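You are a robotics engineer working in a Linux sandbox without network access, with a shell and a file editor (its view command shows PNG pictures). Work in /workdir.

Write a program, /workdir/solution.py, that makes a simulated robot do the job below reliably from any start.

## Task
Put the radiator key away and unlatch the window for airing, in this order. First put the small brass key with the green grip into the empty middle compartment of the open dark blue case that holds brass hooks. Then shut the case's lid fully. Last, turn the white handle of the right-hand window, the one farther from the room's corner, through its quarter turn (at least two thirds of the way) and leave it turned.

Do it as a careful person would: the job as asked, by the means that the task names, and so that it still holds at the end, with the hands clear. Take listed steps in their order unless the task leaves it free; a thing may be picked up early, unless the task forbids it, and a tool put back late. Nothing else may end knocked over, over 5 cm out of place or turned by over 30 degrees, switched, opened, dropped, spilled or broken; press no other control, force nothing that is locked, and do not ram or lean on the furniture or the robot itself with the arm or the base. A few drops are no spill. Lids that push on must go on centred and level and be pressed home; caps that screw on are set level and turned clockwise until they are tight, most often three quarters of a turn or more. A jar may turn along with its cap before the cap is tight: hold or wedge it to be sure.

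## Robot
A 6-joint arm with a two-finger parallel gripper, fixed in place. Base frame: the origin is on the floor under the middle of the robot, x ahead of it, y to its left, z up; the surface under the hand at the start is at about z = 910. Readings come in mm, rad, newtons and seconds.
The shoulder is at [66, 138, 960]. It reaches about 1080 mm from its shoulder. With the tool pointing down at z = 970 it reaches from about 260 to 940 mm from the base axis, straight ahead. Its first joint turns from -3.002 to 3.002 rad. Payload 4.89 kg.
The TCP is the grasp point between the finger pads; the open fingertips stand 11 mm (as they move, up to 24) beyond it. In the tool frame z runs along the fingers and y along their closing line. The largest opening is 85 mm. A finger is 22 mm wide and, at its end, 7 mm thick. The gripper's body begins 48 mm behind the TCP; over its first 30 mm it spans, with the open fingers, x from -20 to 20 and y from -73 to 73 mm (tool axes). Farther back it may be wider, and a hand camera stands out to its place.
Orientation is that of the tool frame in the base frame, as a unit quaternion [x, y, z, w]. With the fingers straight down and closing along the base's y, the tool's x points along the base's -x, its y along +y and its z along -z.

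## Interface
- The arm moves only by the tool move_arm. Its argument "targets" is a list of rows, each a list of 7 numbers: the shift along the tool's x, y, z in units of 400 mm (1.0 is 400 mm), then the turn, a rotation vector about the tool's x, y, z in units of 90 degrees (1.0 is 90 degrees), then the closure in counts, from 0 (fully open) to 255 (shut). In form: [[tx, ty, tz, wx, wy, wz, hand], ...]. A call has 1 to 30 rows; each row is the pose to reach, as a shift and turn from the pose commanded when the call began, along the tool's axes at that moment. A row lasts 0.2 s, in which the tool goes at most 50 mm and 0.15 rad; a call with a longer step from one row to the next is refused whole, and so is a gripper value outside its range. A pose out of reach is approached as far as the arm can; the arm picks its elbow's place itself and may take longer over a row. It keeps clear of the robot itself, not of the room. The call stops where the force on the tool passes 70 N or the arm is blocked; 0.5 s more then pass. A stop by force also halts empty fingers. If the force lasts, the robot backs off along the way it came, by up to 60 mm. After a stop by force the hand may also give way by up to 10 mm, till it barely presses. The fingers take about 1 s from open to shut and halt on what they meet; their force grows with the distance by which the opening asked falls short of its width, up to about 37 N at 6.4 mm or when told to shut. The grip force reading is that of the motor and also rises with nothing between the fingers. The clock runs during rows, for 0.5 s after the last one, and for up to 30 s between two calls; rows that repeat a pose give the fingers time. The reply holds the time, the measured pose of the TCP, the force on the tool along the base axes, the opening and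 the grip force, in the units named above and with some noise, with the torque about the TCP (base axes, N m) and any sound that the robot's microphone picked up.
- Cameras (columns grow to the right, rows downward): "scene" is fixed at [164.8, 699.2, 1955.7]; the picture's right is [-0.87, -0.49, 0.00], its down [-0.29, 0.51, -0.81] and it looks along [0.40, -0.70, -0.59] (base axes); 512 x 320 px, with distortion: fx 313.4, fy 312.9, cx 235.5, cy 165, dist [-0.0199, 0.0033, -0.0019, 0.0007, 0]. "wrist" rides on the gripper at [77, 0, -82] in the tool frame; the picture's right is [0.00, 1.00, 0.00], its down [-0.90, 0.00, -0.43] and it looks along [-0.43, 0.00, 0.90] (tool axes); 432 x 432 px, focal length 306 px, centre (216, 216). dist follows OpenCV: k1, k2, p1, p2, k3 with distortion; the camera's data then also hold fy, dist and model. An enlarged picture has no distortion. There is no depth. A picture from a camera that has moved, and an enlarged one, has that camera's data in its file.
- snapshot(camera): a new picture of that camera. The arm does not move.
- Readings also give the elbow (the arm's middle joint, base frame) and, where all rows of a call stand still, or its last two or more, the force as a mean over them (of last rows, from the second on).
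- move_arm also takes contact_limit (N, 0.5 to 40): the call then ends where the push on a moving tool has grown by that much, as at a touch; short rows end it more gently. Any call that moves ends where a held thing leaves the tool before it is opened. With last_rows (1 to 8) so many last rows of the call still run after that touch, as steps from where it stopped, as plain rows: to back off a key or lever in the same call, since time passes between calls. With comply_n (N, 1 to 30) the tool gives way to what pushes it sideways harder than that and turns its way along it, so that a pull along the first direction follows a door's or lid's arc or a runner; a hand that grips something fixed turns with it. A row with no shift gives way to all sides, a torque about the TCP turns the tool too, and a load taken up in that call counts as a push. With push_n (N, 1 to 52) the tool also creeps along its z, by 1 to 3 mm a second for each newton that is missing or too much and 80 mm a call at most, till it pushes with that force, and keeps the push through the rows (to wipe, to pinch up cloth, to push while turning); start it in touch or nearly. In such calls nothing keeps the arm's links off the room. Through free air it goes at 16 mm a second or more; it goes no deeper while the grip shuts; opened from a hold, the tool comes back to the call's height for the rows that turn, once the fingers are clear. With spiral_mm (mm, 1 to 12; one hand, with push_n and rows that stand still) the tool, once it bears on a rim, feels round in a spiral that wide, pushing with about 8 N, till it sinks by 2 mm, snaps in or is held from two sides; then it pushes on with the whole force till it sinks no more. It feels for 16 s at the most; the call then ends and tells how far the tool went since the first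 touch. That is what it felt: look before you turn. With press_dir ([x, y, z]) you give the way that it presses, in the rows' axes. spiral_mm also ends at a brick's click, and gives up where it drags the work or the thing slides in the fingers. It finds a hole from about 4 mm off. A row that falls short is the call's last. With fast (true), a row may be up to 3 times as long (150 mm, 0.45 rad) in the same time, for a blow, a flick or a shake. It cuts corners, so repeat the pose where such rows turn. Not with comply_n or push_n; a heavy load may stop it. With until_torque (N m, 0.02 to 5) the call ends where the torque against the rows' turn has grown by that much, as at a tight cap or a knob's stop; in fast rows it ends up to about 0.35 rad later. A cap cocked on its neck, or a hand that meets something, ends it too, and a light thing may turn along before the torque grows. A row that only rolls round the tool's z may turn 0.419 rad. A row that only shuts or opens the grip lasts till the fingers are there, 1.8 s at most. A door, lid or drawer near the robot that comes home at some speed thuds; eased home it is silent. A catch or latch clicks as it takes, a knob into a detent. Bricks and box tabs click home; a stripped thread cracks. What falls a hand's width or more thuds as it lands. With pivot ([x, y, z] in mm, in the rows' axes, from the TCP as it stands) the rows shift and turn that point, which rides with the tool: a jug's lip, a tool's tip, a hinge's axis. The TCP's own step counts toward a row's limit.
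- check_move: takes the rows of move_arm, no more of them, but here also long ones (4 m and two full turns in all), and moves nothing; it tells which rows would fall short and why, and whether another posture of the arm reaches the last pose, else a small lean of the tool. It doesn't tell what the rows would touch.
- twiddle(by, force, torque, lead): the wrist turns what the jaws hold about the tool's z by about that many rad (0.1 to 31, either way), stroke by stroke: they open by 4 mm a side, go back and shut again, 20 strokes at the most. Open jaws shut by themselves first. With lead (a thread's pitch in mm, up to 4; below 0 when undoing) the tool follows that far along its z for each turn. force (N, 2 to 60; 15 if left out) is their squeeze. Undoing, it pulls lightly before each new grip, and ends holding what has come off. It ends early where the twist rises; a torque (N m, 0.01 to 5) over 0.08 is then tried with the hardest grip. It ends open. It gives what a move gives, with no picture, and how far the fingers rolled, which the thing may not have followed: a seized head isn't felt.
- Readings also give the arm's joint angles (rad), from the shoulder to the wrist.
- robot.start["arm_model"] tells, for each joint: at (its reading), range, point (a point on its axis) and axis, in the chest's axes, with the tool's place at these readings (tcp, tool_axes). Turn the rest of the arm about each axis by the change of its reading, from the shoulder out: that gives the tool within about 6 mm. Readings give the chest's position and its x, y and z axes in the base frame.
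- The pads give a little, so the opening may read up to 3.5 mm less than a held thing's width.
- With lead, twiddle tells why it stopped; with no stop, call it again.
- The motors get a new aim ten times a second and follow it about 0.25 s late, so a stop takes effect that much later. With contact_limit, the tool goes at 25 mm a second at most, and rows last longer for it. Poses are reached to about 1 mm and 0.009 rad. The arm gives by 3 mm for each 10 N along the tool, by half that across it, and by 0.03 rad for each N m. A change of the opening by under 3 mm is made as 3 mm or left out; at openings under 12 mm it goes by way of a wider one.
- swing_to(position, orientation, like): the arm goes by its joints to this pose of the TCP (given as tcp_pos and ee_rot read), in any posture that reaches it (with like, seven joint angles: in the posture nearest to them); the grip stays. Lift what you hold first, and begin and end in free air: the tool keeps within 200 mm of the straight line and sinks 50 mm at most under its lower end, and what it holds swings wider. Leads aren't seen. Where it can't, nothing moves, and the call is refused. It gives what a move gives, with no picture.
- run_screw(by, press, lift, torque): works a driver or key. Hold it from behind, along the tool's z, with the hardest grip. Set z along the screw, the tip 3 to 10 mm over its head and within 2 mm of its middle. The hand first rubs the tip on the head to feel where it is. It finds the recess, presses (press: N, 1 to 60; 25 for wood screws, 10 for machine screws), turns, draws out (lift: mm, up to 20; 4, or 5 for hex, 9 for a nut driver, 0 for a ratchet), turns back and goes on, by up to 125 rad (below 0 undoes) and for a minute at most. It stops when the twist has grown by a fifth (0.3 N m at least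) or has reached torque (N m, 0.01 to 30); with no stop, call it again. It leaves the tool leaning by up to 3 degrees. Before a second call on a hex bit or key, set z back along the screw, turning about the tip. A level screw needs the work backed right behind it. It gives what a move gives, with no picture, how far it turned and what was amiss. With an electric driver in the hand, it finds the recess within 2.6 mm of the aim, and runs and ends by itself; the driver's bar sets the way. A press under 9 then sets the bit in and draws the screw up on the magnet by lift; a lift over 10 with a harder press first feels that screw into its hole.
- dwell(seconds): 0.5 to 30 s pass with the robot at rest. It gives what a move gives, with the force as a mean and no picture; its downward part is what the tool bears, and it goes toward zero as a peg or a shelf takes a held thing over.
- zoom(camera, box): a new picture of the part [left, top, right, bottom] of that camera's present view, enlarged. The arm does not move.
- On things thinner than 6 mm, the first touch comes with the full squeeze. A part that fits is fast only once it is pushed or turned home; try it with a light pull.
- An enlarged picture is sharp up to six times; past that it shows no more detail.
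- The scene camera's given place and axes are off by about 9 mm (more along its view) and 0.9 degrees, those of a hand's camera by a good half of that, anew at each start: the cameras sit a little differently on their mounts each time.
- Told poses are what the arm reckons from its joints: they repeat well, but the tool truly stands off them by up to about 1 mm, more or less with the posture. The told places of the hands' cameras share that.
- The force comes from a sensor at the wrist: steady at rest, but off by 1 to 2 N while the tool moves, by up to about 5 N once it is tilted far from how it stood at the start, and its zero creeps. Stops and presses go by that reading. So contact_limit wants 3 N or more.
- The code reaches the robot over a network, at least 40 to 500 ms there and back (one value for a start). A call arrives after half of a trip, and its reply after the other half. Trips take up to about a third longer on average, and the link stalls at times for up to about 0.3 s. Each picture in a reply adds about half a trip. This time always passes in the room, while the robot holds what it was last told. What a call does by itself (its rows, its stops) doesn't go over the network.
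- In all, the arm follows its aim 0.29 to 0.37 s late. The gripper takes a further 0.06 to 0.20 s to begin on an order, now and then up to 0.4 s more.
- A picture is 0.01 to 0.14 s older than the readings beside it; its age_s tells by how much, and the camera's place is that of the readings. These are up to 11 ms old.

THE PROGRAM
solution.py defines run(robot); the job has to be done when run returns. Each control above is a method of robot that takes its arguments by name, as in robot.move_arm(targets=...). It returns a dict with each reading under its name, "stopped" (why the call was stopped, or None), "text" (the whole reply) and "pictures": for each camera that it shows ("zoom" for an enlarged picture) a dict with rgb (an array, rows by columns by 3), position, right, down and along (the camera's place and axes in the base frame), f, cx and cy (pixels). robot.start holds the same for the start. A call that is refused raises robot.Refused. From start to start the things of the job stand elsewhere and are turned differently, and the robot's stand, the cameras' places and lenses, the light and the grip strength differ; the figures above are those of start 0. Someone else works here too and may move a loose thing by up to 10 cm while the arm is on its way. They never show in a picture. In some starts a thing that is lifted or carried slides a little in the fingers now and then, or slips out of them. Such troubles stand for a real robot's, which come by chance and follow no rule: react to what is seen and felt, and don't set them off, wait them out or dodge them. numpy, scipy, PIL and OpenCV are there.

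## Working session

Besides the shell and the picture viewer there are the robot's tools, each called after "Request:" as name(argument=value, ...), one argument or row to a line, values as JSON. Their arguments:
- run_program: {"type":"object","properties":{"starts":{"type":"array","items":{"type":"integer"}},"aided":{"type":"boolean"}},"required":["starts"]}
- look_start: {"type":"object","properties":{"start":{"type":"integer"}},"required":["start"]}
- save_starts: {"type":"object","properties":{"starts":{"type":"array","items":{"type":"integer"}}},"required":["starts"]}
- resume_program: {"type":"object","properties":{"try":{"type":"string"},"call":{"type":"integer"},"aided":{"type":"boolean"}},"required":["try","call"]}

Start 0 reads:
time: 0.0
tcp_pos: [510.8, 113.9, 1229.5]
ee_rot: [0.0, 1.0, 0.0, 0.0]
force: [0.0, 0.0, 0.0]
torque: [0.0, 0.0, 0.0]
finger_gap: 85.2
finger_force: 0.0
joint angles: [-0.045, -0.087, 0.0, 1.431, 1.344, 1.571, -0.045]
elbow: [24.1, 9.0, 1383.0]
chest position: [-0.1, -0.1, 959.9]
chest axes: [[1.0, 0.0, 0.0], [0.0, 1.0, 0.0], [0.0, 0.0, 1.0]]
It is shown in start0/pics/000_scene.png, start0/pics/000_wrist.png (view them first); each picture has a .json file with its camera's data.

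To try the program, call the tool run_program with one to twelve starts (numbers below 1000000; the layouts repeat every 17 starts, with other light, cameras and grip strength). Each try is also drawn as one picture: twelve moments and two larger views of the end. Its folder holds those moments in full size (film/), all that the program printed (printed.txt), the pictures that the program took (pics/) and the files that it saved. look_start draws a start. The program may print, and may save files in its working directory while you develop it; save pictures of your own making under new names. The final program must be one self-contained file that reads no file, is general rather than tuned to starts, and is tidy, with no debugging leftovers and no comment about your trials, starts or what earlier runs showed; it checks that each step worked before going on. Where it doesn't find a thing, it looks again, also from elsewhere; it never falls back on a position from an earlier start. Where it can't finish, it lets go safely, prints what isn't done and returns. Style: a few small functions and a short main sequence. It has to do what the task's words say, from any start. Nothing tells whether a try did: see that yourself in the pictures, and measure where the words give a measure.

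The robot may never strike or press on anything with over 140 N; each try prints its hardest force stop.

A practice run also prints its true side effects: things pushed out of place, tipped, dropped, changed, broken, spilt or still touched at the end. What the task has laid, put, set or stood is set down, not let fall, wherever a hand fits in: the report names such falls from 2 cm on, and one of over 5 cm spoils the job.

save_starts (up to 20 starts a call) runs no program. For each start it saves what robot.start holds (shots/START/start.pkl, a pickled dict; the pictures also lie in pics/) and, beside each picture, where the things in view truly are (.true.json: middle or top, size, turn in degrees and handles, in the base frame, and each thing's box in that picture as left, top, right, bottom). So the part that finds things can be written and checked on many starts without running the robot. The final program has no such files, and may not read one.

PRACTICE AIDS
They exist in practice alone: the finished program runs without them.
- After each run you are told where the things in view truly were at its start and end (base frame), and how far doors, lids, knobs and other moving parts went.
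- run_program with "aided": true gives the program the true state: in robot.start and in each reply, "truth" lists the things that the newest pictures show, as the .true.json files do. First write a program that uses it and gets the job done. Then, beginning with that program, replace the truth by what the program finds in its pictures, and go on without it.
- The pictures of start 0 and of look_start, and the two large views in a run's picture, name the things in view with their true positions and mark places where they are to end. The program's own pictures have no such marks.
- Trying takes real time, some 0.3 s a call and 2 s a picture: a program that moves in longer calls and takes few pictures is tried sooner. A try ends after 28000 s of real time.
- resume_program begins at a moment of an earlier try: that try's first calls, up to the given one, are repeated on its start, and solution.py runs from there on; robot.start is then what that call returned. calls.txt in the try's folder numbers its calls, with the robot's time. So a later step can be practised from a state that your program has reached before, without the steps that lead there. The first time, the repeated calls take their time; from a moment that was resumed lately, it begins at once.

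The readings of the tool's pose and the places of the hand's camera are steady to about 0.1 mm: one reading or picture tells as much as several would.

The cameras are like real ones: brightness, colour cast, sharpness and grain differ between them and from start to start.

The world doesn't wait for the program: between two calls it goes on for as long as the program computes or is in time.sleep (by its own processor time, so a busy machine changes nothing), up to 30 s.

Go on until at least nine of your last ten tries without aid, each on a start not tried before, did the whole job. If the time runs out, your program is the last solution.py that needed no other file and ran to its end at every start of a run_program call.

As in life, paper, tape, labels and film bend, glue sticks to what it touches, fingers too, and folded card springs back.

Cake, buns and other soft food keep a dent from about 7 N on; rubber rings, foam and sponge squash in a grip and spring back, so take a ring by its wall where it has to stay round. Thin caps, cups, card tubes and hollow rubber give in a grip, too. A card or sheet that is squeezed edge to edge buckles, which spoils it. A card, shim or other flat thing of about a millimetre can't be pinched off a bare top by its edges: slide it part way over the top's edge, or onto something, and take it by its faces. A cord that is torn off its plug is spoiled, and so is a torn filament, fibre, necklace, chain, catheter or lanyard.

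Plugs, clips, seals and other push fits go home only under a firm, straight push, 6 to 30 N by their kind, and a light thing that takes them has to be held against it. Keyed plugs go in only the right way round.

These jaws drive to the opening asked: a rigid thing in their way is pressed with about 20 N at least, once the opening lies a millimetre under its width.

```bash
cd /workdir; ls -laR . | head -50; cat start0/pics/*.json; nproc; free -g; python3 -c "import cv2, scipy, numpy; print(cv2.__version__, scipy.__version__, numpy.__version__)"; python3 --version; pip list 2>/dev/null
```

```text
.:
total 16
drwxr-xr-x  4 agent agent 4096 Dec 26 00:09 .
drwxr-xr-x 22 root  root  4096 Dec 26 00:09 ..
drwxr-xr-x  2 agent agent 4096 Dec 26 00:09 pics
drwxr-xr-x  3 agent agent 4096 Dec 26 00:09 start0

./pics:
total 8
drwxr-xr-x 2 agent agent 4096 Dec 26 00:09 .
drwxr-xr-x 4 agent agent 4096 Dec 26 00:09 ..

./start0:
total 12
drwxr-xr-x 3 agent agent 4096 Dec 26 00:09 .
drwxr-xr-x 4 agent agent 4096 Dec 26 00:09 ..
drwxr-xr-x 2 agent agent 4096 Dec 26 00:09 pics

./start0/pics:
total 596
drwxr-xr-x 2 agent agent   4096 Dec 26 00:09 .
drwxr-xr-x 3 agent agent   4096 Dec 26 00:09 ..
-rw-r--r-- 1 agent agent    274 Jan  1  1970 000_scene.json
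-rw-r--r-- 1 agent agent 284155 Jan  1  1970 000_scene.png
-rw-r--r-- 1 agent agent    193 Jan  1  1970 000_wrist.json
-rw-r--r-- 1 agent agent 305174 Jan  1  1970 000_wrist.png
{"position": [164.8, 699.2, 1955.7], "right": [-0.8702, -0.4928, 0.0], "down": [-0.2897, 0.5115, -0.809], "along": [0.3986, -0.704, -0.5878], "f": 313.4, "cx": 235.5, "cy": 165.0, "fy": 312.9, "dist": [-0.0199, 0.0033, -0.0019, 0.0007, 0], "model": "radial", "age_s": 0.124}{"position": [434.2, 113.9, 1310.8], "right": [0.0013, 1.0, 0.0018], "down": [0.9026, -0.0019, 0.4305], "along": [0.4305, 0.0011, -0.9026], "f": 306.5, "cx": 216.0, "cy": 216.0, "age_s": 0.049}2
               total        used        free      shared  buff/cache   available
Mem:               3           0           3           0           0           3
Swap:              0           0           0
4.12.0 1.16.1 2.3.5
Python 3.13.15
```

View /workdir/start0/pics/000_scene.png

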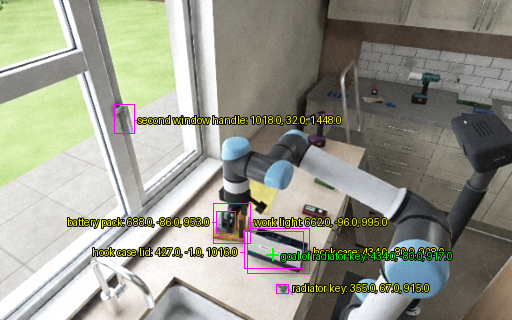

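View /workdir/start0/pics/000_wrist.png

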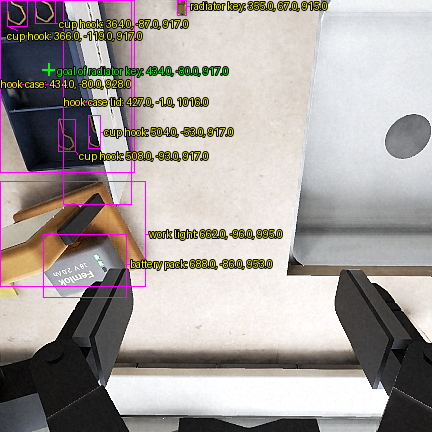

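Request:
save_starts(
  starts=[0,1,2,3,4,5,6,7,8,9,10,11,12,13,14,15,16],
)

```text
shots/0: start.pkl, pics/000_scene.true.json, pics/000_wrist.true.json
shots/1: start.pkl, pics/000_scene.true.json, pics/000_wrist.true.json
shots/2: start.pkl, pics/000_scene.true.json, pics/000_wrist.true.json
shots/3: start.pkl, pics/000_scene.true.json, pics/000_wrist.true.json
shots/4: start.pkl, pics/000_scene.true.json, pics/000_wrist.true.json
shots/5: start.pkl, pics/000_scene.true.json, pics/000_wrist.true.json
shots/6: start.pkl, pics/000_scene.true.json, pics/000_wrist.true.json
shots/7: start.pkl, pics/000_scene.true.json, pics/000_wrist.true.json
shots/8: start.pkl, pics/000_scene.true.json, pics/000_wrist.true.json
shots/9: start.pkl, pics/000_scene.true.json, pics/000_wrist.true.json
shots/10: start.pkl, pics/000_scene.true.json, pics/000_wrist.true.json
shots/11: start.pkl, pics/000_scene.true.json, pics/000_wrist.true.json
shots/12: start.pkl, pics/000_scene.true.json, pics/000_wrist.true.json
shots/13: start.pkl, pics/000_scene.true.json, pics/000_wrist.true.json
shots/14: start.pkl, pics/000_scene.true.json, pics/000_wrist.true.json
shots/15: start.pkl, pics/000_scene.true.json, pics/000_wrist.true.json
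shots/16: start.pkl, pics/000_scene.true.json, pics/000_wrist.true.json
```

Request:
look_start(
  start=1,
)

```text
time: 0.0
tcp_pos: [509.3, 182.8, 1229.5]
ee_rot: [0.0, 1.0, 0.0, -0.001]
force: [0.0, 0.0, 0.0]
torque: [0.0, 0.0, 0.0]
finger_gap: 85.2
finger_force: 0.1
joint angles: [0.106, -0.037, 0.0, 1.384, 1.346, 1.571, 0.106]
elbow: [43.0, 4.8, 1385.0]
chest position: [0.0, 0.2, 959.9]
chest axes: [[1.0, 0.0, 0.0], [0.0, 1.0, 0.0], [0.0, 0.0, 1.0]]
pictures: runs/002_start1/pics/000_scene.png, runs/002_start1/pics/000_wrist.png
```

```bash
cd /workdir; ls shots/0 shots/0/pics; cat shots/0/pics/*.true.json; python3 -c "
import pickle
d=pickle.load(open('shots/0/start.pkl','rb'))
for k,v in d.items():
    if k=='pictures':
        for c,p in v.items(): print(c,{a:(b.shape if a=='rgb' else b) for a,b in p.items()})
    else: print(k,v)
"
```

```text
shots/0:
pics
start.pkl

shots/0/pics:
000_scene.json
000_scene.png
000_scene.true.json
000_wrist.json
000_wrist.png
000_wrist.true.json
{"time_s": 0.0, "things": [{"name": "radiator key", "centre": [355.0, 67.0, 915.0], "size": [40.0, 32.0, 10.0], "yaw": -5.0, "tilt": 0, "foot_top_z": [910.0, 920.0], "box": [276, 284, 288, 293]}, {"name": "hook case", "centre": [434.0, -80.0, 928.0], "size": [220.0, 130.0, 36.0], "yaw": 5.0, "tilt": 0, "foot_top_z": [910.0, 946.0], "box": [247, 228, 309, 273]}, {"name": "hook case lid", "centre": [427.0, -1.0, 1016.0], "handles": [[426.0, 12.0, 1089.0]], "moves": "turns", "axis": [-1.0, -0.08, 0.0], "pivot": [428.0, -13.0, 948.0], "now": 100.0, "shut_open": [0.0, 115.0], "box": [244, 231, 303, 268]}, {"name": "second window handle", "centre": [1018.0, 32.0, 1448.0], "handles": [[1012.0, 28.0, 1415.0]], "moves": "turns", "axis": [-1.0, 0.0, 0.0], "pivot": [1030.0, 28.0, 1475.0], "now":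 0.0, "shut_open": [0.0, 90.0], "box": [114, 104, 134, 133]}, {"name": "cup hook", "centre": [504.0, -53.0, 917.0], "size": [41.0, 22.0, 6.0], "yaw": 6.0, "tilt": 0, "foot_top_z": [914.0, 920.0]}, {"name": "work light", "centre": [662.0, -96.0, 995.0], "size": [140.0, 145.0, 170.0], "yaw": -70.0, "tilt": 0, "foot_top_z": [910.0, 1080.0], "box": [213, 203, 250, 243]}, {"name": "cup hook", "centre": [508.0, -93.0, 917.0], "size": [41.0, 22.0, 6.0], "yaw": 3.0, "tilt": 0, "foot_top_z": [914.0, 920.0]}, {"name": "battery pack", "centre": [688.0, -86.0, 953.0], "size": [100.0, 66.0, 36.0], "yaw": -70.0, "tilt": 0, "foot_top_z": [935.0, 971.0], "box": [216, 211, 235, 233]}, {"name": "cup hook", "centre": [364.0, -87.0, 917.0], "size": [41.0, 22.0, 6.0], "yaw": 5.0, "tilt": 0, "foot_top_z": [914.0, 920.0]}, {"name": "cup hook", "centre": [366.0, -119.0, 917.0], "size": [41.0, 22.0, 6.0], "yaw": 7.0, "tilt": 0, "foot_top_z": [914.0, 920.0]}]}{"time_s": 0.0, "things": [{"name": "radiator key", "centre": [355.0, 67.0, 915.0], "size": [40.0, 32.0, 10.0], "yaw": -5.0, "tilt": 0, "foot_top_z": [910.0, 920.0], "box": [177, 0, 186, 15]}, {"name": "hook case", "centre": [434.0, -80.0, 928.0], "size": [220.0, 130.0, 36.0], "yaw": 5.0, "tilt": 0, "foot_top_z": [910.0, 946.0], "box": [0, 0, 134, 172]}, {"name": "hook case lid", "centre": [427.0, -1.0, 1016.0], "handles": [[426.0, 12.0, 1089.0]], "moves": "turns", "axis": [-1.0, -0.08, 0.0], "pivot": [428.0, -13.0, 948.0], "now": 100.0, "shut_open": [0.0, 115.0], "box": [63, 0, 131, 204]}, {"name": "second window handle", "centre": [1018.0, 32.0, 1448.0], "handles": [[1012.0, 28.0, 1415.0]], "moves": "turns", "axis": [-1.0, 0.0, 0.0], "pivot": [1030.0, 28.0, 1475.0], "now": 0.0, "shut_open": [0.0, 90.0]}, {"name": "cup hook", "centre": [504.0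, -53.0, 917.0], "size": [41.0, 22.0, 6.0], "yaw": 6.0, "tilt": 0, "foot_top_z": [914.0, 920.0], "box": [88, 115, 100, 148]}, {"name": "work light", "centre": [662.0, -96.0, 995.0], "size": [140.0, 145.0, 170.0], "yaw": -70.0, "tilt": 0, "foot_top_z": [910.0, 1080.0], "box": [0, 181, 145, 286]}, {"name": "cup hook", "centre": [508.0, -93.0, 917.0], "size": [41.0, 22.0, 6.0], "yaw": 3.0, "tilt": 0, "foot_top_z": [914.0, 920.0], "box": [58, 119, 75, 151]}, {"name": "battery pack", "centre": [688.0, -86.0, 953.0], "size": [100.0, 66.0, 36.0], "yaw": -70.0, "tilt": 0, "foot_top_z": [935.0, 971.0], "box": [43, 234, 126, 297]}, {"name": "cup hook", "centre": [364.0, -87.0, 917.0], "size": [41.0, 22.0, 6.0], "yaw": 5.0, "tilt": 0, "foot_top_z": [914.0, 920.0], "box": [35, 0, 55, 23]}, {"name": "cup hook", "centre": [366.0, -119.0, 917.0], "size": [41.0, 22.0, 6.0], "yaw": 7.0, "tilt": 0, "foot_top_z": [914.0, 920.0], "box": [7, 0, 27, 26]}]}stopped None
text time: 0.0
tcp_pos: [510.8, 113.9, 1229.5]
ee_rot: [0.0, 1.0, 0.0, 0.0]
force: [0.0, 0.0, 0.0]
torque: [0.0, 0.0, 0.0]
finger_gap: 85.2
finger_force: 0.0
joint angles: [-0.045, -0.087, 0.0, 1.431, 1.344, 1.571, -0.045]
elbow: [24.1, 9.0, 1383.0]
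chest position: [-0.1, -0.1, 959.9]
chest axes: [[1.0, 0.0, 0.0], [0.0, 1.0, 0.0], [0.0, 0.0, 1.0]]
time 0.0
tcp_pos [510.8, 113.9, 1229.5]
ee_rot [0.0, 1.0, 0.0, 0.0]
force [0.0, 0.0, 0.0]
torque [0.0, 0.0, 0.0]
finger_gap 85.2
finger_force 0.0
joint angles [-0.045, -0.087, 0.0, 1.431, 1.344, 1.571, -0.045]
elbow [24.1, 9.0, 1383.0]
chest position [-0.1, -0.1, 959.9]
chest axes [[1.0, 0.0, 0.0], [0.0, 1.0, 0.0], [0.0, 0.0, 1.0]]
scene {'position': array([ 164.8,  699.2, 1955.7]), 'right': array([-0.8702, -0.4928,  0.    ]), 'down': array([-0.2897,  0.5115, -0.809 ]), 'along': array([ 0.3986, -0.704 , -0.5878]), 'f': 313.4, 'cx': 235.5, 'cy': 165.0, 'fy': 312.9, 'dist': array([-0.0199,  0.0033, -0.0019,  0.0007,  0.    ]), 'model': 'radial', 'age_s': 0.124, 'rgb': (320, 512, 3)}
wrist {'position': array([ 434.2,  113.9, 1310.8]), 'right': array([0.0013, 1.    , 0.0018]), 'down': array([ 0.9026, -0.0019,  0.4305]), 'along': array([ 0.4305,  0.0011, -0.9026]), 'f': 306.5, 'cx': 216.0, 'cy': 216.0, 'age_s': 0.049, 'rgb': (432, 432, 3)}
arm_model {'at': [-0.04503, -0.08674, 0.0, 1.43065, 1.34443, 1.57062, -0.0452], 'range': [[-2.96706, 2.96706], [-1.65806, 1.95477], [0.0, 0.0], [0.03491, 2.86234], [-1.15192, 4.76475], [-2.96706, 2.96706], [-3.05433, 3.05433]], 'point': [[60.0, 0.0, 0.0], [66.2, 137.9, 0.0], [66.2, 137.9, 0.0], [23.5, 8.7, 423.4], [405.1, -8.6, 511.6], [410.8, 118.3, 511.6], [510.8, 113.8, 411.7]], 'axis': [[0.0, 0.0, 1.0], [0.0451, 0.999, 0.0], [0.0, 0.0, 0.0], [0.0451, 0.999, 0.0], [-0.0451, -0.999, 0.0], [-0.999, 0.0451, -0.0006], [0.0006, 0.0001, -1.0]], 'slides': [False, False, False, False, False, False, False], 'tcp': [510.8, 113.8, 269.6], 'tool_axes': [[-1.0, -0.0001, -0.0006], [-0.0001, 1.0, 0.0001], [0.0006, 0.0001, -1.0]]}
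```

View /workdir/runs/002_start1/pics/000_scene.png

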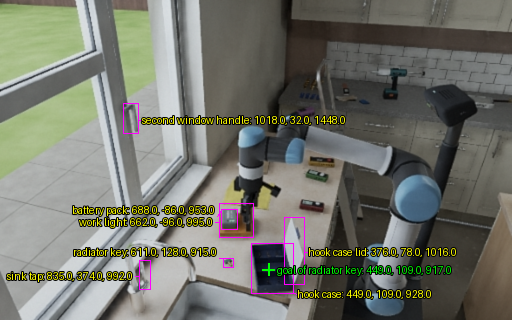

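```bash
cd /workdir; cat > tab.py <<'E'
import json,pickle
for s in range(17):
    T={}
    for c in ('scene','wrist'):
        for t in json.load(open(f'shots/{s}/pics/000_{c}.true.json'))['things']:
            T[(t['name'],tuple(t['centre']))]=t
    d=pickle.load(open(f'shots/{s}/start.pkl','rb'))
    print('---',s,d['tcp_pos'],d['pictures']['scene']['position'],d['pictures']['scene']['along'],d['pictures']['scene']['f'], d['pictures']['wrist']['f'])
    for k in sorted(T):
        t=T[k]
        print('   ',{a:b for a,b in t.items() if a not in('box','tilt','moves')})
E
python3 tab.py
python3 - <<'E'
import pickle,cv2,numpy as np
for c in ('scene','wrist'):
    ims=[pickle.load(open(f'/workdir/shots/{s}/start.pkl','rb'))['pictures'][c]['rgb'] for s in range(17)]
    ims=[cv2.putText(np.ascontiguousarray(i),str(n),(5,25),0,0.8,(255,0,0),2) for n,i in enumerate(ims)]
    ims.append(ims[0]*0)
    for k in range(2):
        m=np.vstack([np.hstack(ims[k*9+r*3:k*9+r*3+3]) for r in range(3)])
        cv2.imwrite(f'/tmp/m_{c}{k}.png',m[...,::-1])
E
```

```text
--- 0 [510.8, 113.9, 1229.5] [ 164.8  699.2 1955.7] [ 0.3986 -0.704  -0.5878] 313.4 306.5
    {'name': 'battery pack', 'centre': [688.0, -86.0, 953.0], 'size': [100.0, 66.0, 36.0], 'yaw': -70.0, 'foot_top_z': [935.0, 971.0]}
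    {'name': 'cup hook', 'centre': [364.0, -87.0, 917.0], 'size': [41.0, 22.0, 6.0], 'yaw': 5.0, 'foot_top_z': [914.0, 920.0]}
    {'name': 'cup hook', 'centre': [366.0, -119.0, 917.0], 'size': [41.0, 22.0, 6.0], 'yaw': 7.0, 'foot_top_z': [914.0, 920.0]}
    {'name': 'cup hook', 'centre': [504.0, -53.0, 917.0], 'size': [41.0, 22.0, 6.0], 'yaw': 6.0, 'foot_top_z': [914.0, 920.0]}
    {'name': 'cup hook', 'centre': [508.0, -93.0, 917.0], 'size': [41.0, 22.0, 6.0], 'yaw': 3.0, 'foot_top_z': [914.0, 920.0]}
    {'name': 'hook case', 'centre': [434.0, -80.0, 928.0], 'size': [220.0, 130.0, 36.0], 'yaw': 5.0, 'foot_top_z': [910.0, 946.0]}
    {'name': 'hook case lid', 'centre': [427.0, -1.0, 1016.0], 'handles': [[426.0, 12.0, 1089.0]], 'axis': [-1.0, -0.08, 0.0], 'pivot': [428.0, -13.0, 948.0], 'now': 100.0, 'shut_open': [0.0, 115.0]}
    {'name': 'radiator key', 'centre': [355.0, 67.0, 915.0], 'size': [40.0, 32.0, 10.0], 'yaw': -5.0, 'foot_top_z': [910.0, 920.0]}
    {'name': 'second window handle', 'centre': [1018.0, 32.0, 1448.0], 'handles': [[1012.0, 28.0, 1415.0]], 'axis': [-1.0, 0.0, 0.0], 'pivot': [1030.0, 28.0, 1475.0], 'now': 0.0, 'shut_open': [0.0, 90.0]}
    {'name': 'work light', 'centre': [662.0, -96.0, 995.0], 'size': [140.0, 145.0, 170.0], 'yaw': -70.0, 'foot_top_z': [910.0, 1080.0]}
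--- 1 [509.3, 182.8, 1229.5] [ 209.8 1182.  2031.8] [ 0.2803 -0.811  -0.5135] 401.2 306.5
    {'name': 'battery pack', 'centre': [688.0, -86.0, 953.0], 'size': [100.0, 66.0, 36.0], 'yaw': -70.0, 'foot_top_z': [935.0, 971.0]}
    {'name': 'cup hook', 'centre': [401.0, 167.0, 917.0], 'size': [41.0, 22.0, 6.0], 'yaw': 114.0, 'foot_top_z': [914.0, 920.0]}
    {'name': 'cup hook', 'centre': [438.0, 183.0, 917.0], 'size': [41.0, 22.0, 6.0], 'yaw': 111.0, 'foot_top_z': [914.0, 920.0]}
    {'name': 'cup hook', 'centre': [446.0, 30.0, 917.0], 'size': [41.0, 22.0, 6.0], 'yaw': 111.0, 'foot_top_z': [914.0, 920.0]}
    {'name': 'cup hook', 'centre': [478.0, 44.0, 917.0], 'size': [41.0, 22.0, 6.0], 'yaw': 113.0, 'foot_top_z': [914.0, 920.0]}
    {'name': 'cup hook', 'centre': [507.0, 57.0, 917.0], 'size': [41.0, 22.0, 6.0], 'yaw': 115.0, 'foot_top_z': [914.0, 920.0]}
    {'name': 'hook case', 'centre': [449.0, 109.0, 928.0], 'size': [220.0, 130.0, 36.0], 'yaw': 113.0, 'foot_top_z': [910.0, 946.0]}
    {'name': 'hook case lid', 'centre': [376.0, 78.0, 1016.0], 'handles': [[364.0, 73.0, 1089.0]], 'axis': [0.39, -0.92, 0.0], 'pivot': [387.0, 83.0, 948.0], 'now': 100.0, 'shut_open': [0.0, 115.0]}
    {'name': 'radiator key', 'centre': [611.0, 128.0, 915.0], 'size': [40.0, 32.0, 10.0], 'yaw': 138.0, 'foot_top_z': [910.0, 920.0]}
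    {'name': 'second window handle', 'centre': [1018.0, 32.0, 1448.0], 'handles': [[1012.0, 28.0, 1415.0]], 'axis': [-1.0, 0.0, 0.0], 'pivot': [1030.0, 28.0, 1475.0], 'now': 0.0, 'shut_open': [0.0, 90.0]}
    {'name': 'sink tap', 'centre': [835.0, 374.0, 992.0], 'handles': [[835.0, 373.0, 1050.0]], 'axis': [0.0, -1.0, 0.0], 'pivot': [835.0, 380.0, 970.0], 'now': 0.0, 'shut_open': [0.0, 60.0]}
    {'name': 'work light', 'centre': [662.0, -96.0, 995.0], 'size': [140.0, 145.0, 170.0], 'yaw': -70.0, 'foot_top_z': [910.0, 1080.0]}
--- 2 [510.5, 164.0, 1229.2] [  39.1  585.6 1997.9] [ 0.5316 -0.5685 -0.6279] 304.1 306.5
    {'name': 'battery pack', 'centre': [688.0, 14.0, 953.0], 'size': [100.0, 66.0, 36.0], 'yaw': -70.0, 'foot_top_z': [935.0, 971.0]}
    {'name': 'cup hook', 'centre': [447.0, 15.0, 917.0], 'size': [41.0, 22.0, 6.0], 'yaw': -171.0, 'foot_top_z': [914.0, 920.0]}
    {'name': 'cup hook', 'centre': [450.0, -17.0, 917.0], 'size': [41.0, 22.0, 6.0], 'yaw': -173.0, 'foot_top_z': [914.0, 920.0]}
    {'name': 'cup hook', 'centre': [455.0, -52.0, 917.0], 'size': [41.0, 22.0, 6.0], 'yaw': -176.0, 'foot_top_z': [914.0, 920.0]}
    {'name': 'hook case', 'centre': [380.0, -26.0, 928.0], 'size': [220.0, 130.0, 36.0], 'yaw': -174.0, 'foot_top_z': [910.0, 946.0]}
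    {'name': 'hook case lid', 'centre': [389.0, -105.0, 1016.0], 'handles': [[390.0, -118.0, 1089.0]], 'axis': [0.99, 0.11, 0.0], 'pivot': [387.0, -93.0, 948.0], 'now': 100.0, 'shut_open': [0.0, 115.0]}
    {'name': 'radiator key', 'centre': [480.0, 95.0, 915.0], 'size': [40.0, 32.0, 10.0], 'yaw': -56.0, 'foot_top_z': [910.0, 920.0]}
    {'name': 'second window handle', 'centre': [1018.0, 132.0, 1448.0], 'handles': [[1012.0, 128.0, 1415.0]], 'axis': [-1.0, 0.0, 0.0], 'pivot': [1030.0, 128.0, 1475.0], 'now': 0.0, 'shut_open': [0.0, 90.0]}
    {'name': 'work light', 'centre': [662.0, 4.0, 995.0], 'size': [140.0, 145.0, 170.0], 'yaw': -70.0, 'foot_top_z': [910.0, 1080.0]}
    {'name': 'work light switch', 'centre': [611.0, -14.0, 1084.0], 'handles': [[618.0, -12.0, 1088.0]], 'axis': [-0.34, 0.94, 0.0], 'pivot': [611.0, -14.0, 1084.0], 'now': -7.0, 'shut_open': [-7.0, 7.0]}
--- 3 [510.5, 165.7, 1229.5] [ 491.8 -708.2 2015.6] [ 0.1106  0.7497 -0.6524] 346.9 306.5
    {'name': 'battery pack', 'centre': [688.0, 14.0, 953.0], 'size': [100.0, 66.0, 36.0], 'yaw': -70.0, 'foot_top_z': [935.0, 971.0]}
    {'name': 'cup hook', 'centre': [444.0, -6.0, 917.0], 'size': [41.0, 22.0, 6.0], 'yaw': -170.0, 'foot_top_z': [914.0, 920.0]}
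    {'name': 'cup hook', 'centre': [448.0, -38.0, 917.0], 'size': [41.0, 22.0, 6.0], 'yaw': -172.0, 'foot_top_z': [914.0, 920.0]}
    {'name': 'cup hook', 'centre': [453.0, -73.0, 917.0], 'size': [41.0, 22.0, 6.0], 'yaw': -175.0, 'foot_top_z': [914.0, 920.0]}
    {'name': 'hook case', 'centre': [378.0, -49.0, 928.0], 'size': [220.0, 130.0, 36.0], 'yaw': -172.0, 'foot_top_z': [910.0, 946.0]}
    {'name': 'hook case lid', 'centre': [389.0, -128.0, 1016.0], 'handles': [[390.0, -141.0, 1089.0]], 'axis': [0.99, 0.13, 0.0], 'pivot': [387.0, -115.0, 948.0], 'now': 100.0, 'shut_open': [0.0, 115.0]}
    {'name': 'radiator key', 'centre': [535.0, 217.0, 915.0], 'size': [40.0, 32.0, 10.0], 'yaw': 177.0, 'foot_top_z': [910.0, 920.0]}
    {'name': 'second window handle', 'centre': [1018.0, 132.0, 1448.0], 'handles': [[1012.0, 128.0, 1415.0]], 'axis': [-1.0, 0.0, 0.0], 'pivot': [1030.0, 128.0, 1475.0], 'now': 0.0, 'shut_open': [0.0, 90.0]}
    {'name': 'work light', 'centre': [662.0, 4.0, 995.0], 'size': [140.0, 145.0, 170.0], 'yaw': -70.0, 'foot_top_z': [910.0, 1080.0]}
    {'name': 'work light switch', 'centre': [611.0, -14.0, 1084.0], 'handles': [[618.0, -12.0, 1088.0]], 'axis': [-0.34, 0.94, 0.0], 'pivot': [611.0, -14.0, 1084.0], 'now': -7.0, 'shut_open': [-7.0, 7.0]}
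--- 4 [499.1, 32.5, 1230.3] [ 503.5 1004.5 1959.4] [ 0.076  -0.8071 -0.5855] 333.2 306.5
    {'name': 'battery pack', 'centre': [688.0, 14.0, 953.0], 'size': [100.0, 66.0, 36.0], 'yaw': -70.0, 'foot_top_z': [935.0, 971.0]}
    {'name': 'cup hook', 'centre': [368.0, 148.0, 917.0], 'size': [41.0, 22.0, 6.0], 'yaw': -98.0, 'foot_top_z': [914.0, 920.0]}
    {'name': 'hook case', 'centre': [364.0, 223.0, 928.0], 'size': [220.0, 130.0, 36.0], 'yaw': -98.0, 'foot_top_z': [910.0, 946.0]}
    {'name': 'hook case lid', 'centre': [444.0, 213.0, 1016.0], 'handles': [[457.0, 211.0, 1088.0]], 'axis': [0.13, 0.99, 0.0], 'pivot': [431.0, 214.0, 948.0], 'now': 100.3, 'shut_open': [0.0, 115.0]}
    {'name': 'laser measure', 'centre': [370.0, -260.0, 924.0], 'size': [110.0, 50.0, 28.0], 'yaw': 2.0, 'foot_top_z': [910.0, 938.0]}
    {'name': 'radiator key', 'centre': [545.0, 173.0, 915.0], 'size': [40.0, 32.0, 10.0], 'yaw': -58.0, 'foot_top_z': [910.0, 920.0]}
    {'name': 'second window handle', 'centre': [1018.0, 132.0, 1448.0], 'handles': [[1012.0, 128.0, 1415.0]], 'axis': [-1.0, 0.0, 0.0], 'pivot': [1030.0, 128.0, 1475.0], 'now': 0.0, 'shut_open': [0.0, 90.0]}
    {'name': 'work light', 'centre': [662.0, 4.0, 995.0], 'size': [140.0, 145.0, 170.0], 'yaw': -70.0, 'foot_top_z': [910.0, 1080.0]}
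    {'name': 'work light switch', 'centre': [611.0, -14.0, 1084.0], 'handles': [[618.0, -12.0, 1088.0]], 'axis': [-0.34, 0.94, 0.0], 'pivot': [611.0, -14.0, 1084.0], 'now': -7.0, 'shut_open': [-7.0, 7.0]}
--- 5 [511.4, 149.3, 1229.3] [ 302.9 -662.  2011.3] [ 0.3138  0.6996 -0.6419] 347.3 306.5
    {'name': 'battery pack', 'centre': [688.0, -86.0, 953.0], 'size': [100.0, 66.0, 36.0], 'yaw': -70.0, 'foot_top_z': [935.0, 971.0]}
    {'name': 'cup hook', 'centre': [468.0, -6.0, 917.0], 'size': [41.0, 22.0, 6.0], 'yaw': -2.0, 'foot_top_z': [914.0, 920.0]}
    {'name': 'cup hook', 'centre': [468.0, 34.0, 917.0], 'size': [41.0, 22.0, 6.0], 'yaw': 1.0, 'foot_top_z': [914.0, 920.0]}
    {'name': 'hook case', 'centre': [397.0, 13.0, 928.0], 'size': [220.0, 130.0, 36.0], 'yaw': 0.0, 'foot_top_z': [910.0, 946.0]}
    {'name': 'hook case lid', 'centre': [396.0, 86.0, 1017.0], 'handles': [[396.0, 92.0, 1090.0]], 'axis': [-1.0, -0.01, 0.0], 'pivot': [396.0, 80.0, 948.0], 'now': 94.6, 'shut_open': [0.0, 115.0]}
    {'name': 'radiator key', 'centre': [570.0, 105.0, 915.0], 'size': [40.0, 32.0, 10.0], 'yaw': 73.0, 'foot_top_z': [910.0, 920.0]}
    {'name': 'second window handle', 'centre': [1018.0, 32.0, 1448.0], 'handles': [[1012.0, 28.0, 1415.0]], 'axis': [-1.0, 0.0, 0.0], 'pivot': [1030.0, 28.0, 1475.0], 'now': 0.0, 'shut_open': [0.0, 90.0]}
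    {'name': 'work light', 'centre': [662.0, -96.0, 995.0], 'size': [140.0, 145.0, 170.0], 'yaw': -70.0, 'foot_top_z': [910.0, 1080.0]}
    {'name': 'work light switch', 'centre': [611.0, -114.0, 1084.0], 'handles': [[618.0, -112.0, 1088.0]], 'axis': [-0.34, 0.94, 0.0], 'pivot': [611.0, -114.0, 1084.0], 'now': -7.0, 'shut_open': [-7.0, 7.0]}
--- 6 [511.2, 122.0, 1229.0] [ 374.1  779.  1890.8] [ 0.2374 -0.8052 -0.5434] 323.2 306.5
    {'name': 'battery pack', 'centre': [688.0, -86.0, 953.0], 'size': [100.0, 66.0, 36.0], 'yaw': -70.0, 'foot_top_z': [935.0, 971.0]}
    {'name': 'cup hook', 'centre': [420.0, 10.0, 917.0], 'size': [41.0, 22.0, 6.0], 'yaw': -102.0, 'foot_top_z': [914.0, 920.0]}
    {'name': 'cup hook', 'centre': [451.0, 2.0, 917.0], 'size': [41.0, 22.0, 6.0], 'yaw': -104.0, 'foot_top_z': [914.0, 920.0]}
    {'name': 'cup hook', 'centre': [486.0, -6.0, 917.0], 'size': [41.0, 22.0, 6.0], 'yaw': -107.0, 'foot_top_z': [914.0, 920.0]}
    {'name': 'hook case', 'centre': [435.0, -67.0, 928.0], 'size': [220.0, 130.0, 36.0], 'yaw': -104.0, 'foot_top_z': [910.0, 946.0]}
    {'name': 'hook case lid', 'centre': [512.0, -87.0, 1016.0], 'handles': [[525.0, -90.0, 1089.0]], 'axis': [0.25, 0.97, 0.0], 'pivot': [500.0, -83.0, 948.0], 'now': 100.0, 'shut_open': [0.0, 115.0]}
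    {'name': 'radiator key', 'centre': [522.0, 96.0, 915.0], 'size': [40.0, 32.0, 10.0], 'yaw': 19.0, 'foot_top_z': [910.0, 920.0]}
    {'name': 'second window handle', 'centre': [1018.0, 32.0, 1448.0], 'handles': [[1012.0, 28.0, 1415.0]], 'axis': [-1.0, 0.0, 0.0], 'pivot': [1030.0, 28.0, 1475.0], 'now': 0.0, 'shut_open': [0.0, 90.0]}
    {'name': 'work light', 'centre': [662.0, -96.0, 995.0], 'size': [140.0, 145.0, 170.0], 'yaw': -70.0, 'foot_top_z': [910.0, 1080.0]}
--- 7 [508.6, 88.4, 1229.2] [ 448. 1104. 2033.] [ 0.1207 -0.853  -0.5077] 450.0 306.5
    {'name': 'battery pack', 'centre': [688.0, -86.0, 953.0], 'size': [100.0, 66.0, 36.0], 'yaw': -70.0, 'foot_top_z': [935.0, 971.0]}
    {'name': 'cup hook', 'centre': [436.0, -93.0, 917.0], 'size': [41.0, 22.0, 6.0], 'yaw': 19.0, 'foot_top_z': [914.0, 920.0]}
    {'name': 'cup hook', 'centre': [450.0, -131.0, 917.0], 'size': [41.0, 22.0, 6.0], 'yaw': 16.0, 'foot_top_z': [914.0, 920.0]}
    {'name': 'hook case', 'centre': [375.0, -136.0, 928.0], 'size': [220.0, 130.0, 36.0], 'yaw': 18.0, 'foot_top_z': [910.0, 946.0]}
    {'name': 'hook case lid', 'centre': [350.0, -60.0, 1016.0], 'handles': [[346.0, -48.0, 1089.0]], 'axis': [-0.95, -0.32, 0.0], 'pivot': [354.0, -72.0, 948.0], 'now': 100.0, 'shut_open': [0.0, 115.0]}
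    {'name': 'radiator key', 'centre': [496.0, 9.0, 915.0], 'size': [40.0, 32.0, 10.0], 'yaw': -17.0, 'foot_top_z': [910.0, 920.0]}
    {'name': 'second window handle', 'centre': [1018.0, 32.0, 1448.0], 'handles': [[1012.0, 28.0, 1415.0]], 'axis': [-1.0, 0.0, 0.0], 'pivot': [1030.0, 28.0, 1475.0], 'now': 0.0, 'shut_open': [0.0, 90.0]}
    {'name': 'work light', 'centre': [662.0, -96.0, 995.0], 'size': [140.0, 145.0, 170.0], 'yaw': -70.0, 'foot_top_z': [910.0, 1080.0]}
    {'name': 'work light switch', 'centre': [611.0, -114.0, 1084.0], 'handles': [[618.0, -112.0, 1088.0]], 'axis': [-0.34, 0.94, 0.0], 'pivot': [611.0, -114.0, 1084.0], 'now': -7.0, 'shut_open': [-7.0, 7.0]}
--- 8 [511.4, 136.9, 1230.0] [ 429.7  770.1 1930.9] [ 0.2148 -0.7727 -0.5973] 317.3 306.5
    {'name': 'battery pack', 'centre': [688.0, -36.0, 953.0], 'size': [100.0, 66.0, 36.0], 'yaw': -70.0, 'foot_top_z': [935.0, 971.0]}
    {'name': 'cup hook', 'centre': [467.0, -7.0, 917.0], 'size': [41.0, 22.0, 6.0], 'yaw': 42.0, 'foot_top_z': [914.0, 920.0]}
    {'name': 'cup hook', 'centre': [494.0, -36.0, 917.0], 'size': [41.0, 22.0, 6.0], 'yaw': 39.0, 'foot_top_z': [914.0, 920.0]}
    {'name': 'hook case', 'centre': [427.0, -70.0, 928.0], 'size': [220.0, 130.0, 36.0], 'yaw': 41.0, 'foot_top_z': [910.0, 946.0]}
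    {'name': 'hook case lid', 'centre': [374.0, -10.0, 1016.0], 'handles': [[366.0, 0.0, 1089.0]], 'axis': [-0.75, -0.66, 0.0], 'pivot': [383.0, -20.0, 948.0], 'now': 100.0, 'shut_open': [0.0, 115.0]}
    {'name': 'radiator key', 'centre': [452.0, 136.0, 915.0], 'size': [40.0, 32.0, 10.0], 'yaw': -174.0, 'foot_top_z': [910.0, 920.0]}
    {'name': 'second window handle', 'centre': [1018.0, 82.0, 1448.0], 'handles': [[1012.0, 78.0, 1415.0]], 'axis': [-1.0, 0.0, 0.0], 'pivot': [1030.0, 78.0, 1475.0], 'now': 0.0, 'shut_open': [0.0, 90.0]}
    {'name': 'work light', 'centre': [662.0, -46.0, 995.0], 'size': [140.0, 145.0, 170.0], 'yaw': -70.0, 'foot_top_z': [910.0, 1080.0]}
    {'name': 'work light switch', 'centre': [611.0, -64.0, 1084.0], 'handles': [[618.0, -62.0, 1088.0]], 'axis': [-0.34, 0.94, 0.0], 'pivot': [611.0, -64.0, 1084.0], 'now': -7.0, 'shut_open': [-7.0, 7.0]}
--- 9 [507.6, 196.1, 1229.6] [ 590.6  988.4 1846.1] [ 0.0023 -0.876  -0.4823] 352.2 306.5
    {'name': 'battery pack', 'centre': [688.0, 14.0, 953.0], 'size': [100.0, 66.0, 36.0], 'yaw': -70.0, 'foot_top_z': [935.0, 971.0]}
    {'name': 'cup hook', 'centre': [457.0, 43.0, 917.0], 'size': [41.0, 22.0, 6.0], 'yaw': 13.0, 'foot_top_z': [914.0, 920.0]}
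    {'name': 'hook case', 'centre': [382.0, 42.0, 928.0], 'size': [220.0, 130.0, 36.0], 'yaw': 16.0, 'foot_top_z': [910.0, 946.0]}
    {'name': 'hook case lid', 'centre': [365.0, 102.0, 1017.0], 'handles': [[366.0, 98.0, 1091.0]], 'axis': [-0.96, -0.27, 0.0], 'pivot': [364.0, 106.0, 948.0], 'now': 86.1, 'shut_open': [0.0, 115.0]}
    {'name': 'radiator key', 'centre': [312.0, 182.0, 915.0], 'size': [40.0, 32.0, 10.0], 'yaw': 7.0, 'foot_top_z': [910.0, 920.0]}
    {'name': 'second window handle', 'centre': [1018.0, 132.0, 1448.0], 'handles': [[1012.0, 128.0, 1415.0]], 'axis': [-1.0, 0.0, 0.0], 'pivot': [1030.0, 128.0, 1475.0], 'now': 0.0, 'shut_open': [0.0, 90.0]}
    {'name': 'work light', 'centre': [662.0, 4.0, 995.0], 'size': [140.0, 145.0, 170.0], 'yaw': -70.0, 'foot_top_z': [910.0, 1080.0]}
    {'name': 'work light switch', 'centre': [611.0, -14.0, 1084.0], 'handles': [[618.0, -12.0, 1088.0]], 'axis': [-0.34, 0.94, 0.0], 'pivot': [611.0, -14.0, 1084.0], 'now': -7.0, 'shut_open': [-7.0, 7.0]}
--- 10 [503.1, 50.9, 1230.2] [ 160.5 -865.5 1968.7] [ 0.334   0.7328 -0.5928] 306.9 306.5
    {'name': 'battery pack', 'centre': [688.0, -86.0, 953.0], 'size': [100.0, 66.0, 36.0], 'yaw': -70.0, 'foot_top_z': [935.0, 971.0]}
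    {'name': 'cup hook', 'centre': [373.0, -144.0, 917.0], 'size': [41.0, 22.0, 6.0], 'yaw': -92.0, 'foot_top_z': [914.0, 920.0]}
    {'name': 'hook case', 'centre': [340.0, -216.0, 928.0], 'size': [220.0, 130.0, 36.0], 'yaw': -89.0, 'foot_top_z': [910.0, 946.0]}
    {'name': 'hook case lid', 'centre': [420.0, -215.0, 1016.0], 'handles': [[433.0, -215.0, 1089.0]], 'axis': [-0.01, 1.0, 0.0], 'pivot': [407.0, -215.0, 948.0], 'now': 100.0, 'shut_open': [0.0, 115.0]}
    {'name': 'radiator key', 'centre': [388.0, -63.0, 915.0], 'size': [40.0, 32.0, 10.0], 'yaw': -171.0, 'foot_top_z': [910.0, 920.0]}
    {'name': 'second window handle', 'centre': [1018.0, 32.0, 1448.0], 'handles': [[1012.0, 28.0, 1415.0]], 'axis': [-1.0, 0.0, 0.0], 'pivot': [1030.0, 28.0, 1475.0], 'now': 0.0, 'shut_open': [0.0, 90.0]}
    {'name': 'work light', 'centre': [662.0, -96.0, 995.0], 'size': [140.0, 145.0, 170.0], 'yaw': -70.0, 'foot_top_z': [910.0, 1080.0]}
    {'name': 'work light switch', 'centre': [611.0, -114.0, 1084.0], 'handles': [[618.0, -112.0, 1088.0]], 'axis': [-0.34, 0.94, 0.0], 'pivot': [611.0, -114.0, 1084.0], 'now': -7.0, 'shut_open': [-7.0, 7.0]}
--- 11 [509.4, 96.0, 1229.6] [ -35.4 -583.9 1961.3] [ 0.5736  0.5459 -0.6107] 280.9 306.5
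    {'name': 'battery pack', 'centre': [688.0, -86.0, 953.0], 'size': [100.0, 66.0, 36.0], 'yaw': -70.0, 'foot_top_z': [935.0, 971.0]}
    {'name': 'cup hook', 'centre': [447.0, -141.0, 917.0], 'size': [41.0, 22.0, 6.0], 'yaw': -180.0, 'foot_top_z': [914.0, 920.0]}
    {'name': 'cup hook', 'centre': [447.0, -108.0, 917.0], 'size': [41.0, 22.0, 6.0], 'yaw': -177.0, 'foot_top_z': [914.0, 920.0]}
    {'name': 'hook case', 'centre': [376.0, -142.0, 928.0], 'size': [220.0, 130.0, 36.0], 'yaw': -180.0, 'foot_top_z': [910.0, 946.0]}
    {'name': 'hook case lid', 'centre': [376.0, -222.0, 1016.0], 'handles': [[376.0, -235.0, 1089.0]], 'axis': [1.0, 0.0, 0.0], 'pivot': [376.0, -209.0, 948.0], 'now': 100.0, 'shut_open': [0.0, 115.0]}
    {'name': 'radiator key', 'centre': [621.0, 101.0, 915.0], 'size': [40.0, 32.0, 10.0], 'yaw': 18.0, 'foot_top_z': [910.0, 920.0]}
    {'name': 'second window handle', 'centre': [1018.0, 32.0, 1448.0], 'handles': [[1012.0, 28.0, 1415.0]], 'axis': [-1.0, 0.0, 0.0], 'pivot': [1030.0, 28.0, 1475.0], 'now': 0.0, 'shut_open': [0.0, 90.0]}
    {'name': 'work light', 'centre': [662.0, -96.0, 995.0], 'size': [140.0, 145.0, 170.0], 'yaw': -70.0, 'foot_top_z': [910.0, 1080.0]}
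    {'name': 'work light switch', 'centre': [611.0, -114.0, 1084.0], 'handles': [[618.0, -112.0, 1088.0]], 'axis': [-0.34, 0.94, 0.0], 'pivot': [611.0, -114.0, 1084.0], 'now': -7.0, 'shut_open': [-7.0, 7.0]}
--- 12 [505.0, 64.1, 1229.5] [-393.9 -809.7 2048.1] [ 0.6317  0.5704 -0.525 ] 373.1 306.5
    {'name': 'battery pack', 'centre': [688.0, -86.0, 953.0], 'size': [100.0, 66.0, 36.0], 'yaw': -70.0, 'foot_top_z': [935.0, 971.0]}
    {'name': 'hook case', 'centre': [378.0, -204.0, 928.0], 'size': [220.0, 130.0, 36.0], 'yaw': -7.0, 'foot_top_z': [910.0, 946.0]}
    {'name': 'hook case lid', 'centre': [387.0, -125.0, 1016.0], 'handles': [[389.0, -112.0, 1089.0]], 'axis': [-0.99, 0.12, 0.0], 'pivot': [386.0, -137.0, 948.0], 'now': 100.0, 'shut_open': [0.0, 115.0]}
    {'name': 'radiator key', 'centre': [360.0, 19.0, 915.0], 'size': [40.0, 32.0, 10.0], 'yaw': -4.0, 'foot_top_z': [910.0, 920.0]}
    {'name': 'second window handle', 'centre': [1018.0, 32.0, 1448.0], 'handles': [[1012.0, 28.0, 1415.0]], 'axis': [-1.0, 0.0, 0.0], 'pivot': [1030.0, 28.0, 1475.0], 'now': 0.0, 'shut_open': [0.0, 90.0]}
    {'name': 'work light', 'centre': [662.0, -96.0, 995.0], 'size': [140.0, 145.0, 170.0], 'yaw': -70.0, 'foot_top_z': [910.0, 1080.0]}
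    {'name': 'work light switch', 'centre': [611.0, -114.0, 1084.0], 'handles': [[618.0, -112.0, 1088.0]], 'axis': [-0.34, 0.94, 0.0], 'pivot': [611.0, -114.0, 1084.0], 'now': -7.0, 'shut_open': [-7.0, 7.0]}
--- 13 [508.7, 190.1, 1229.9] [ 468.2 -531.8 2113.8] [ 0.1674  0.6272 -0.7607] 330.5 306.5
    {'name': 'battery pack', 'centre': [688.0, 64.0, 953.0], 'size': [100.0, 66.0, 36.0], 'yaw': -70.0, 'foot_top_z': [935.0, 971.0]}
    {'name': 'cup hook', 'centre': [366.0, 22.0, 917.0], 'size': [41.0, 22.0, 6.0], 'yaw': 146.0, 'foot_top_z': [914.0, 920.0]}
    {'name': 'cup hook', 'centre': [477.0, -70.0, 917.0], 'size': [41.0, 22.0, 6.0], 'yaw': 148.0, 'foot_top_z': [914.0, 920.0]}
    {'name': 'cup hook', 'centre': [495.0, -42.0, 917.0], 'size': [41.0, 22.0, 6.0], 'yaw': 150.0, 'foot_top_z': [914.0, 920.0]}
    {'name': 'hook case', 'centre': [417.0, -33.0, 928.0], 'size': [220.0, 130.0, 36.0], 'yaw': 148.0, 'foot_top_z': [910.0, 946.0]}
    {'name': 'hook case lid', 'centre': [374.0, -100.0, 1016.0], 'handles': [[368.0, -112.0, 1089.0]], 'axis': [0.85, -0.53, 0.0], 'pivot': [381.0, -90.0, 948.0], 'now': 100.0, 'shut_open': [0.0, 115.0]}
    {'name': 'radiator key', 'centre': [533.0, 296.0, 915.0], 'size': [40.0, 32.0, 10.0], 'yaw': 159.0, 'foot_top_z': [910.0, 920.0]}
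    {'name': 'second window handle', 'centre': [1018.0, 182.0, 1448.0], 'handles': [[1012.0, 178.0, 1415.0]], 'axis': [-1.0, 0.0, 0.0], 'pivot': [1030.0, 178.0, 1475.0], 'now': 0.0, 'shut_open': [0.0, 90.0]}
    {'name': 'work light', 'centre': [662.0, 54.0, 995.0], 'size': [140.0, 145.0, 170.0], 'yaw': -70.0, 'foot_top_z': [910.0, 1080.0]}
    {'name': 'work light switch', 'centre': [611.0, 36.0, 1084.0], 'handles': [[618.0, 38.0, 1088.0]], 'axis': [-0.34, 0.94, 0.0], 'pivot': [611.0, 36.0, 1084.0], 'now': -7.0, 'shut_open': [-7.0, 7.0]}
--- 14 [511.9, 141.4, 1230.1] [ 634.6 -860.2 1918.2] [-0.013   0.824  -0.5664] 330.3 306.5
    {'name': 'battery pack', 'centre': [688.0, 14.0, 953.0], 'size': [100.0, 66.0, 36.0], 'yaw': -70.0, 'foot_top_z': [935.0, 971.0]}
    {'name': 'cup hook', 'centre': [387.0, -41.0, 917.0], 'size': [41.0, 22.0, 6.0], 'yaw': -65.0, 'foot_top_z': [914.0, 920.0]}
    {'name': 'cup hook', 'centre': [417.0, -28.0, 917.0], 'size': [41.0, 22.0, 6.0], 'yaw': -67.0, 'foot_top_z': [914.0, 920.0]}
    {'name': 'cup hook', 'centre': [449.0, -14.0, 917.0], 'size': [41.0, 22.0, 6.0], 'yaw': -70.0, 'foot_top_z': [914.0, 920.0]}
    {'name': 'hook case', 'centre': [445.0, -93.0, 928.0], 'size': [220.0, 130.0, 36.0], 'yaw': -67.0, 'foot_top_z': [910.0, 946.0]}
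    {'name': 'hook case lid', 'centre': [519.0, -62.0, 1016.0], 'handles': [[531.0, -57.0, 1089.0]], 'axis': [-0.39, 0.92, 0.0], 'pivot': [507.0, -67.0, 948.0], 'now': 100.0, 'shut_open': [0.0, 115.0]}
    {'name': 'radiator key', 'centre': [425.0, 130.0, 915.0], 'size': [40.0, 32.0, 10.0], 'yaw': 40.0, 'foot_top_z': [910.0, 920.0]}
    {'name': 'second window handle', 'centre': [1018.0, 132.0, 1448.0], 'handles': [[1012.0, 128.0, 1415.0]], 'axis': [-1.0, 0.0, 0.0], 'pivot': [1030.0, 128.0, 1475.0], 'now': 0.0, 'shut_open': [0.0, 90.0]}
    {'name': 'work light', 'centre': [662.0, 4.0, 995.0], 'size': [140.0, 145.0, 170.0], 'yaw': -70.0, 'foot_top_z': [910.0, 1080.0]}
    {'name': 'work light switch', 'centre': [611.0, -14.0, 1084.0], 'handles': [[618.0, -12.0, 1088.0]], 'axis': [-0.34, 0.94, 0.0], 'pivot': [611.0, -14.0, 1084.0], 'now': -7.0, 'shut_open': [-7.0, 7.0]}
--- 15 [499.8, 34.4, 1229.7] [ 228.2 -950.5 1861.1] [ 0.3099  0.7833 -0.5389] 293.1 306.5
    {'name': 'battery pack', 'centre': [688.0, -86.0, 953.0], 'size': [100.0, 66.0, 36.0], 'yaw': -70.0, 'foot_top_z': [935.0, 971.0]}
    {'name': 'cup hook', 'centre': [422.0, -228.0, 917.0], 'size': [41.0, 22.0, 6.0], 'yaw': 90.0, 'foot_top_z': [914.0, 920.0]}
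    {'name': 'hook case', 'centre': [406.0, -301.0, 928.0], 'size': [220.0, 130.0, 36.0], 'yaw': 92.0, 'foot_top_z': [910.0, 946.0]}
    {'name': 'hook case lid', 'centre': [326.0, -304.0, 1016.0], 'handles': [[313.0, -305.0, 1089.0]], 'axis': [0.04, -1.0, 0.0], 'pivot': [339.0, -304.0, 948.0], 'now': 100.0, 'shut_open': [0.0, 115.0]}
    {'name': 'radiator key', 'centre': [417.0, 17.0, 915.0], 'size': [40.0, 32.0, 10.0], 'yaw': 107.0, 'foot_top_z': [910.0, 920.0]}
    {'name': 'second window handle', 'centre': [1018.0, 32.0, 1448.0], 'handles': [[1012.0, 28.0, 1415.0]], 'axis': [-1.0, 0.0, 0.0], 'pivot': [1030.0, 28.0, 1475.0], 'now': 0.0, 'shut_open': [0.0, 90.0]}
    {'name': 'work light', 'centre': [662.0, -96.0, 995.0], 'size': [140.0, 145.0, 170.0], 'yaw': -70.0, 'foot_top_z': [910.0, 1080.0]}
    {'name': 'work light switch', 'centre': [611.0, -114.0, 1084.0], 'handles': [[618.0, -112.0, 1088.0]], 'axis': [-0.34, 0.94, 0.0], 'pivot': [611.0, -114.0, 1084.0], 'now': -7.0, 'shut_open': [-7.0, 7.0]}
--- 16 [376.4, 198.1, 1228.6] [ 731.  -570.1 2056.6] [-0.1095  0.6839 -0.7213] 404.8 306.5
    {'name': 'battery pack', 'centre': [638.0, 64.0, 953.0], 'size': [100.0, 66.0, 36.0], 'yaw': -70.0, 'foot_top_z': [935.0, 971.0]}
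    {'name': 'cup hook', 'centre': [303.0, 25.0, 917.0], 'size': [41.0, 22.0, 6.0], 'yaw': -138.0, 'foot_top_z': [914.0, 920.0]}
    {'name': 'cup hook', 'centre': [331.0, -4.0, 917.0], 'size': [41.0, 22.0, 6.0], 'yaw': -135.0, 'foot_top_z': [914.0, 920.0]}
    {'name': 'cup hook', 'centre': [396.0, 134.0, 917.0], 'size': [41.0, 22.0, 6.0], 'yaw': -134.0, 'foot_top_z': [914.0, 920.0]}
    {'name': 'cup hook', 'centre': [418.0, 111.0, 917.0], 'size': [41.0, 22.0, 6.0], 'yaw': -136.0, 'foot_top_z': [914.0, 920.0]}
    {'name': 'cup hook', 'centre': [443.0, 86.0, 917.0], 'size': [41.0, 22.0, 6.0], 'yaw': -139.0, 'foot_top_z': [914.0, 920.0]}
    {'name': 'hook case', 'centre': [368.0, 61.0, 928.0], 'size': [220.0, 130.0, 36.0], 'yaw': -136.0, 'foot_top_z': [910.0, 946.0]}
    {'name': 'hook case lid', 'centre': [423.0, 3.0, 1016.0], 'handles': [[432.0, -6.0, 1089.0]], 'axis': [0.72, 0.69, 0.0], 'pivot': [415.0, 13.0, 948.0], 'now': 100.0, 'shut_open': [0.0, 115.0]}
    {'name': 'radiator key', 'centre': [606.0, 251.0, 915.0], 'size': [40.0, 32.0, 10.0], 'yaw': 97.0, 'foot_top_z': [910.0, 920.0]}
    {'name': 'second window handle', 'centre': [968.0, 182.0, 1448.0], 'handles': [[962.0, 178.0, 1415.0]], 'axis': [-1.0, 0.0, 0.0], 'pivot': [980.0, 178.0, 1475.0], 'now': 0.0, 'shut_open': [0.0, 90.0]}
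    {'name': 'work light', 'centre': [612.0, 54.0, 995.0], 'size': [140.0, 145.0, 170.0], 'yaw': -70.0, 'foot_top_z': [910.0, 1080.0]}
    {'name': 'work light switch', 'centre': [561.0, 36.0, 1084.0], 'handles': [[568.0, 38.0, 1088.0]], 'axis': [-0.34, 0.94, 0.0], 'pivot': [561.0, 36.0, 1084.0], 'now': -7.0, 'shut_open': [-7.0, 7.0]}
```

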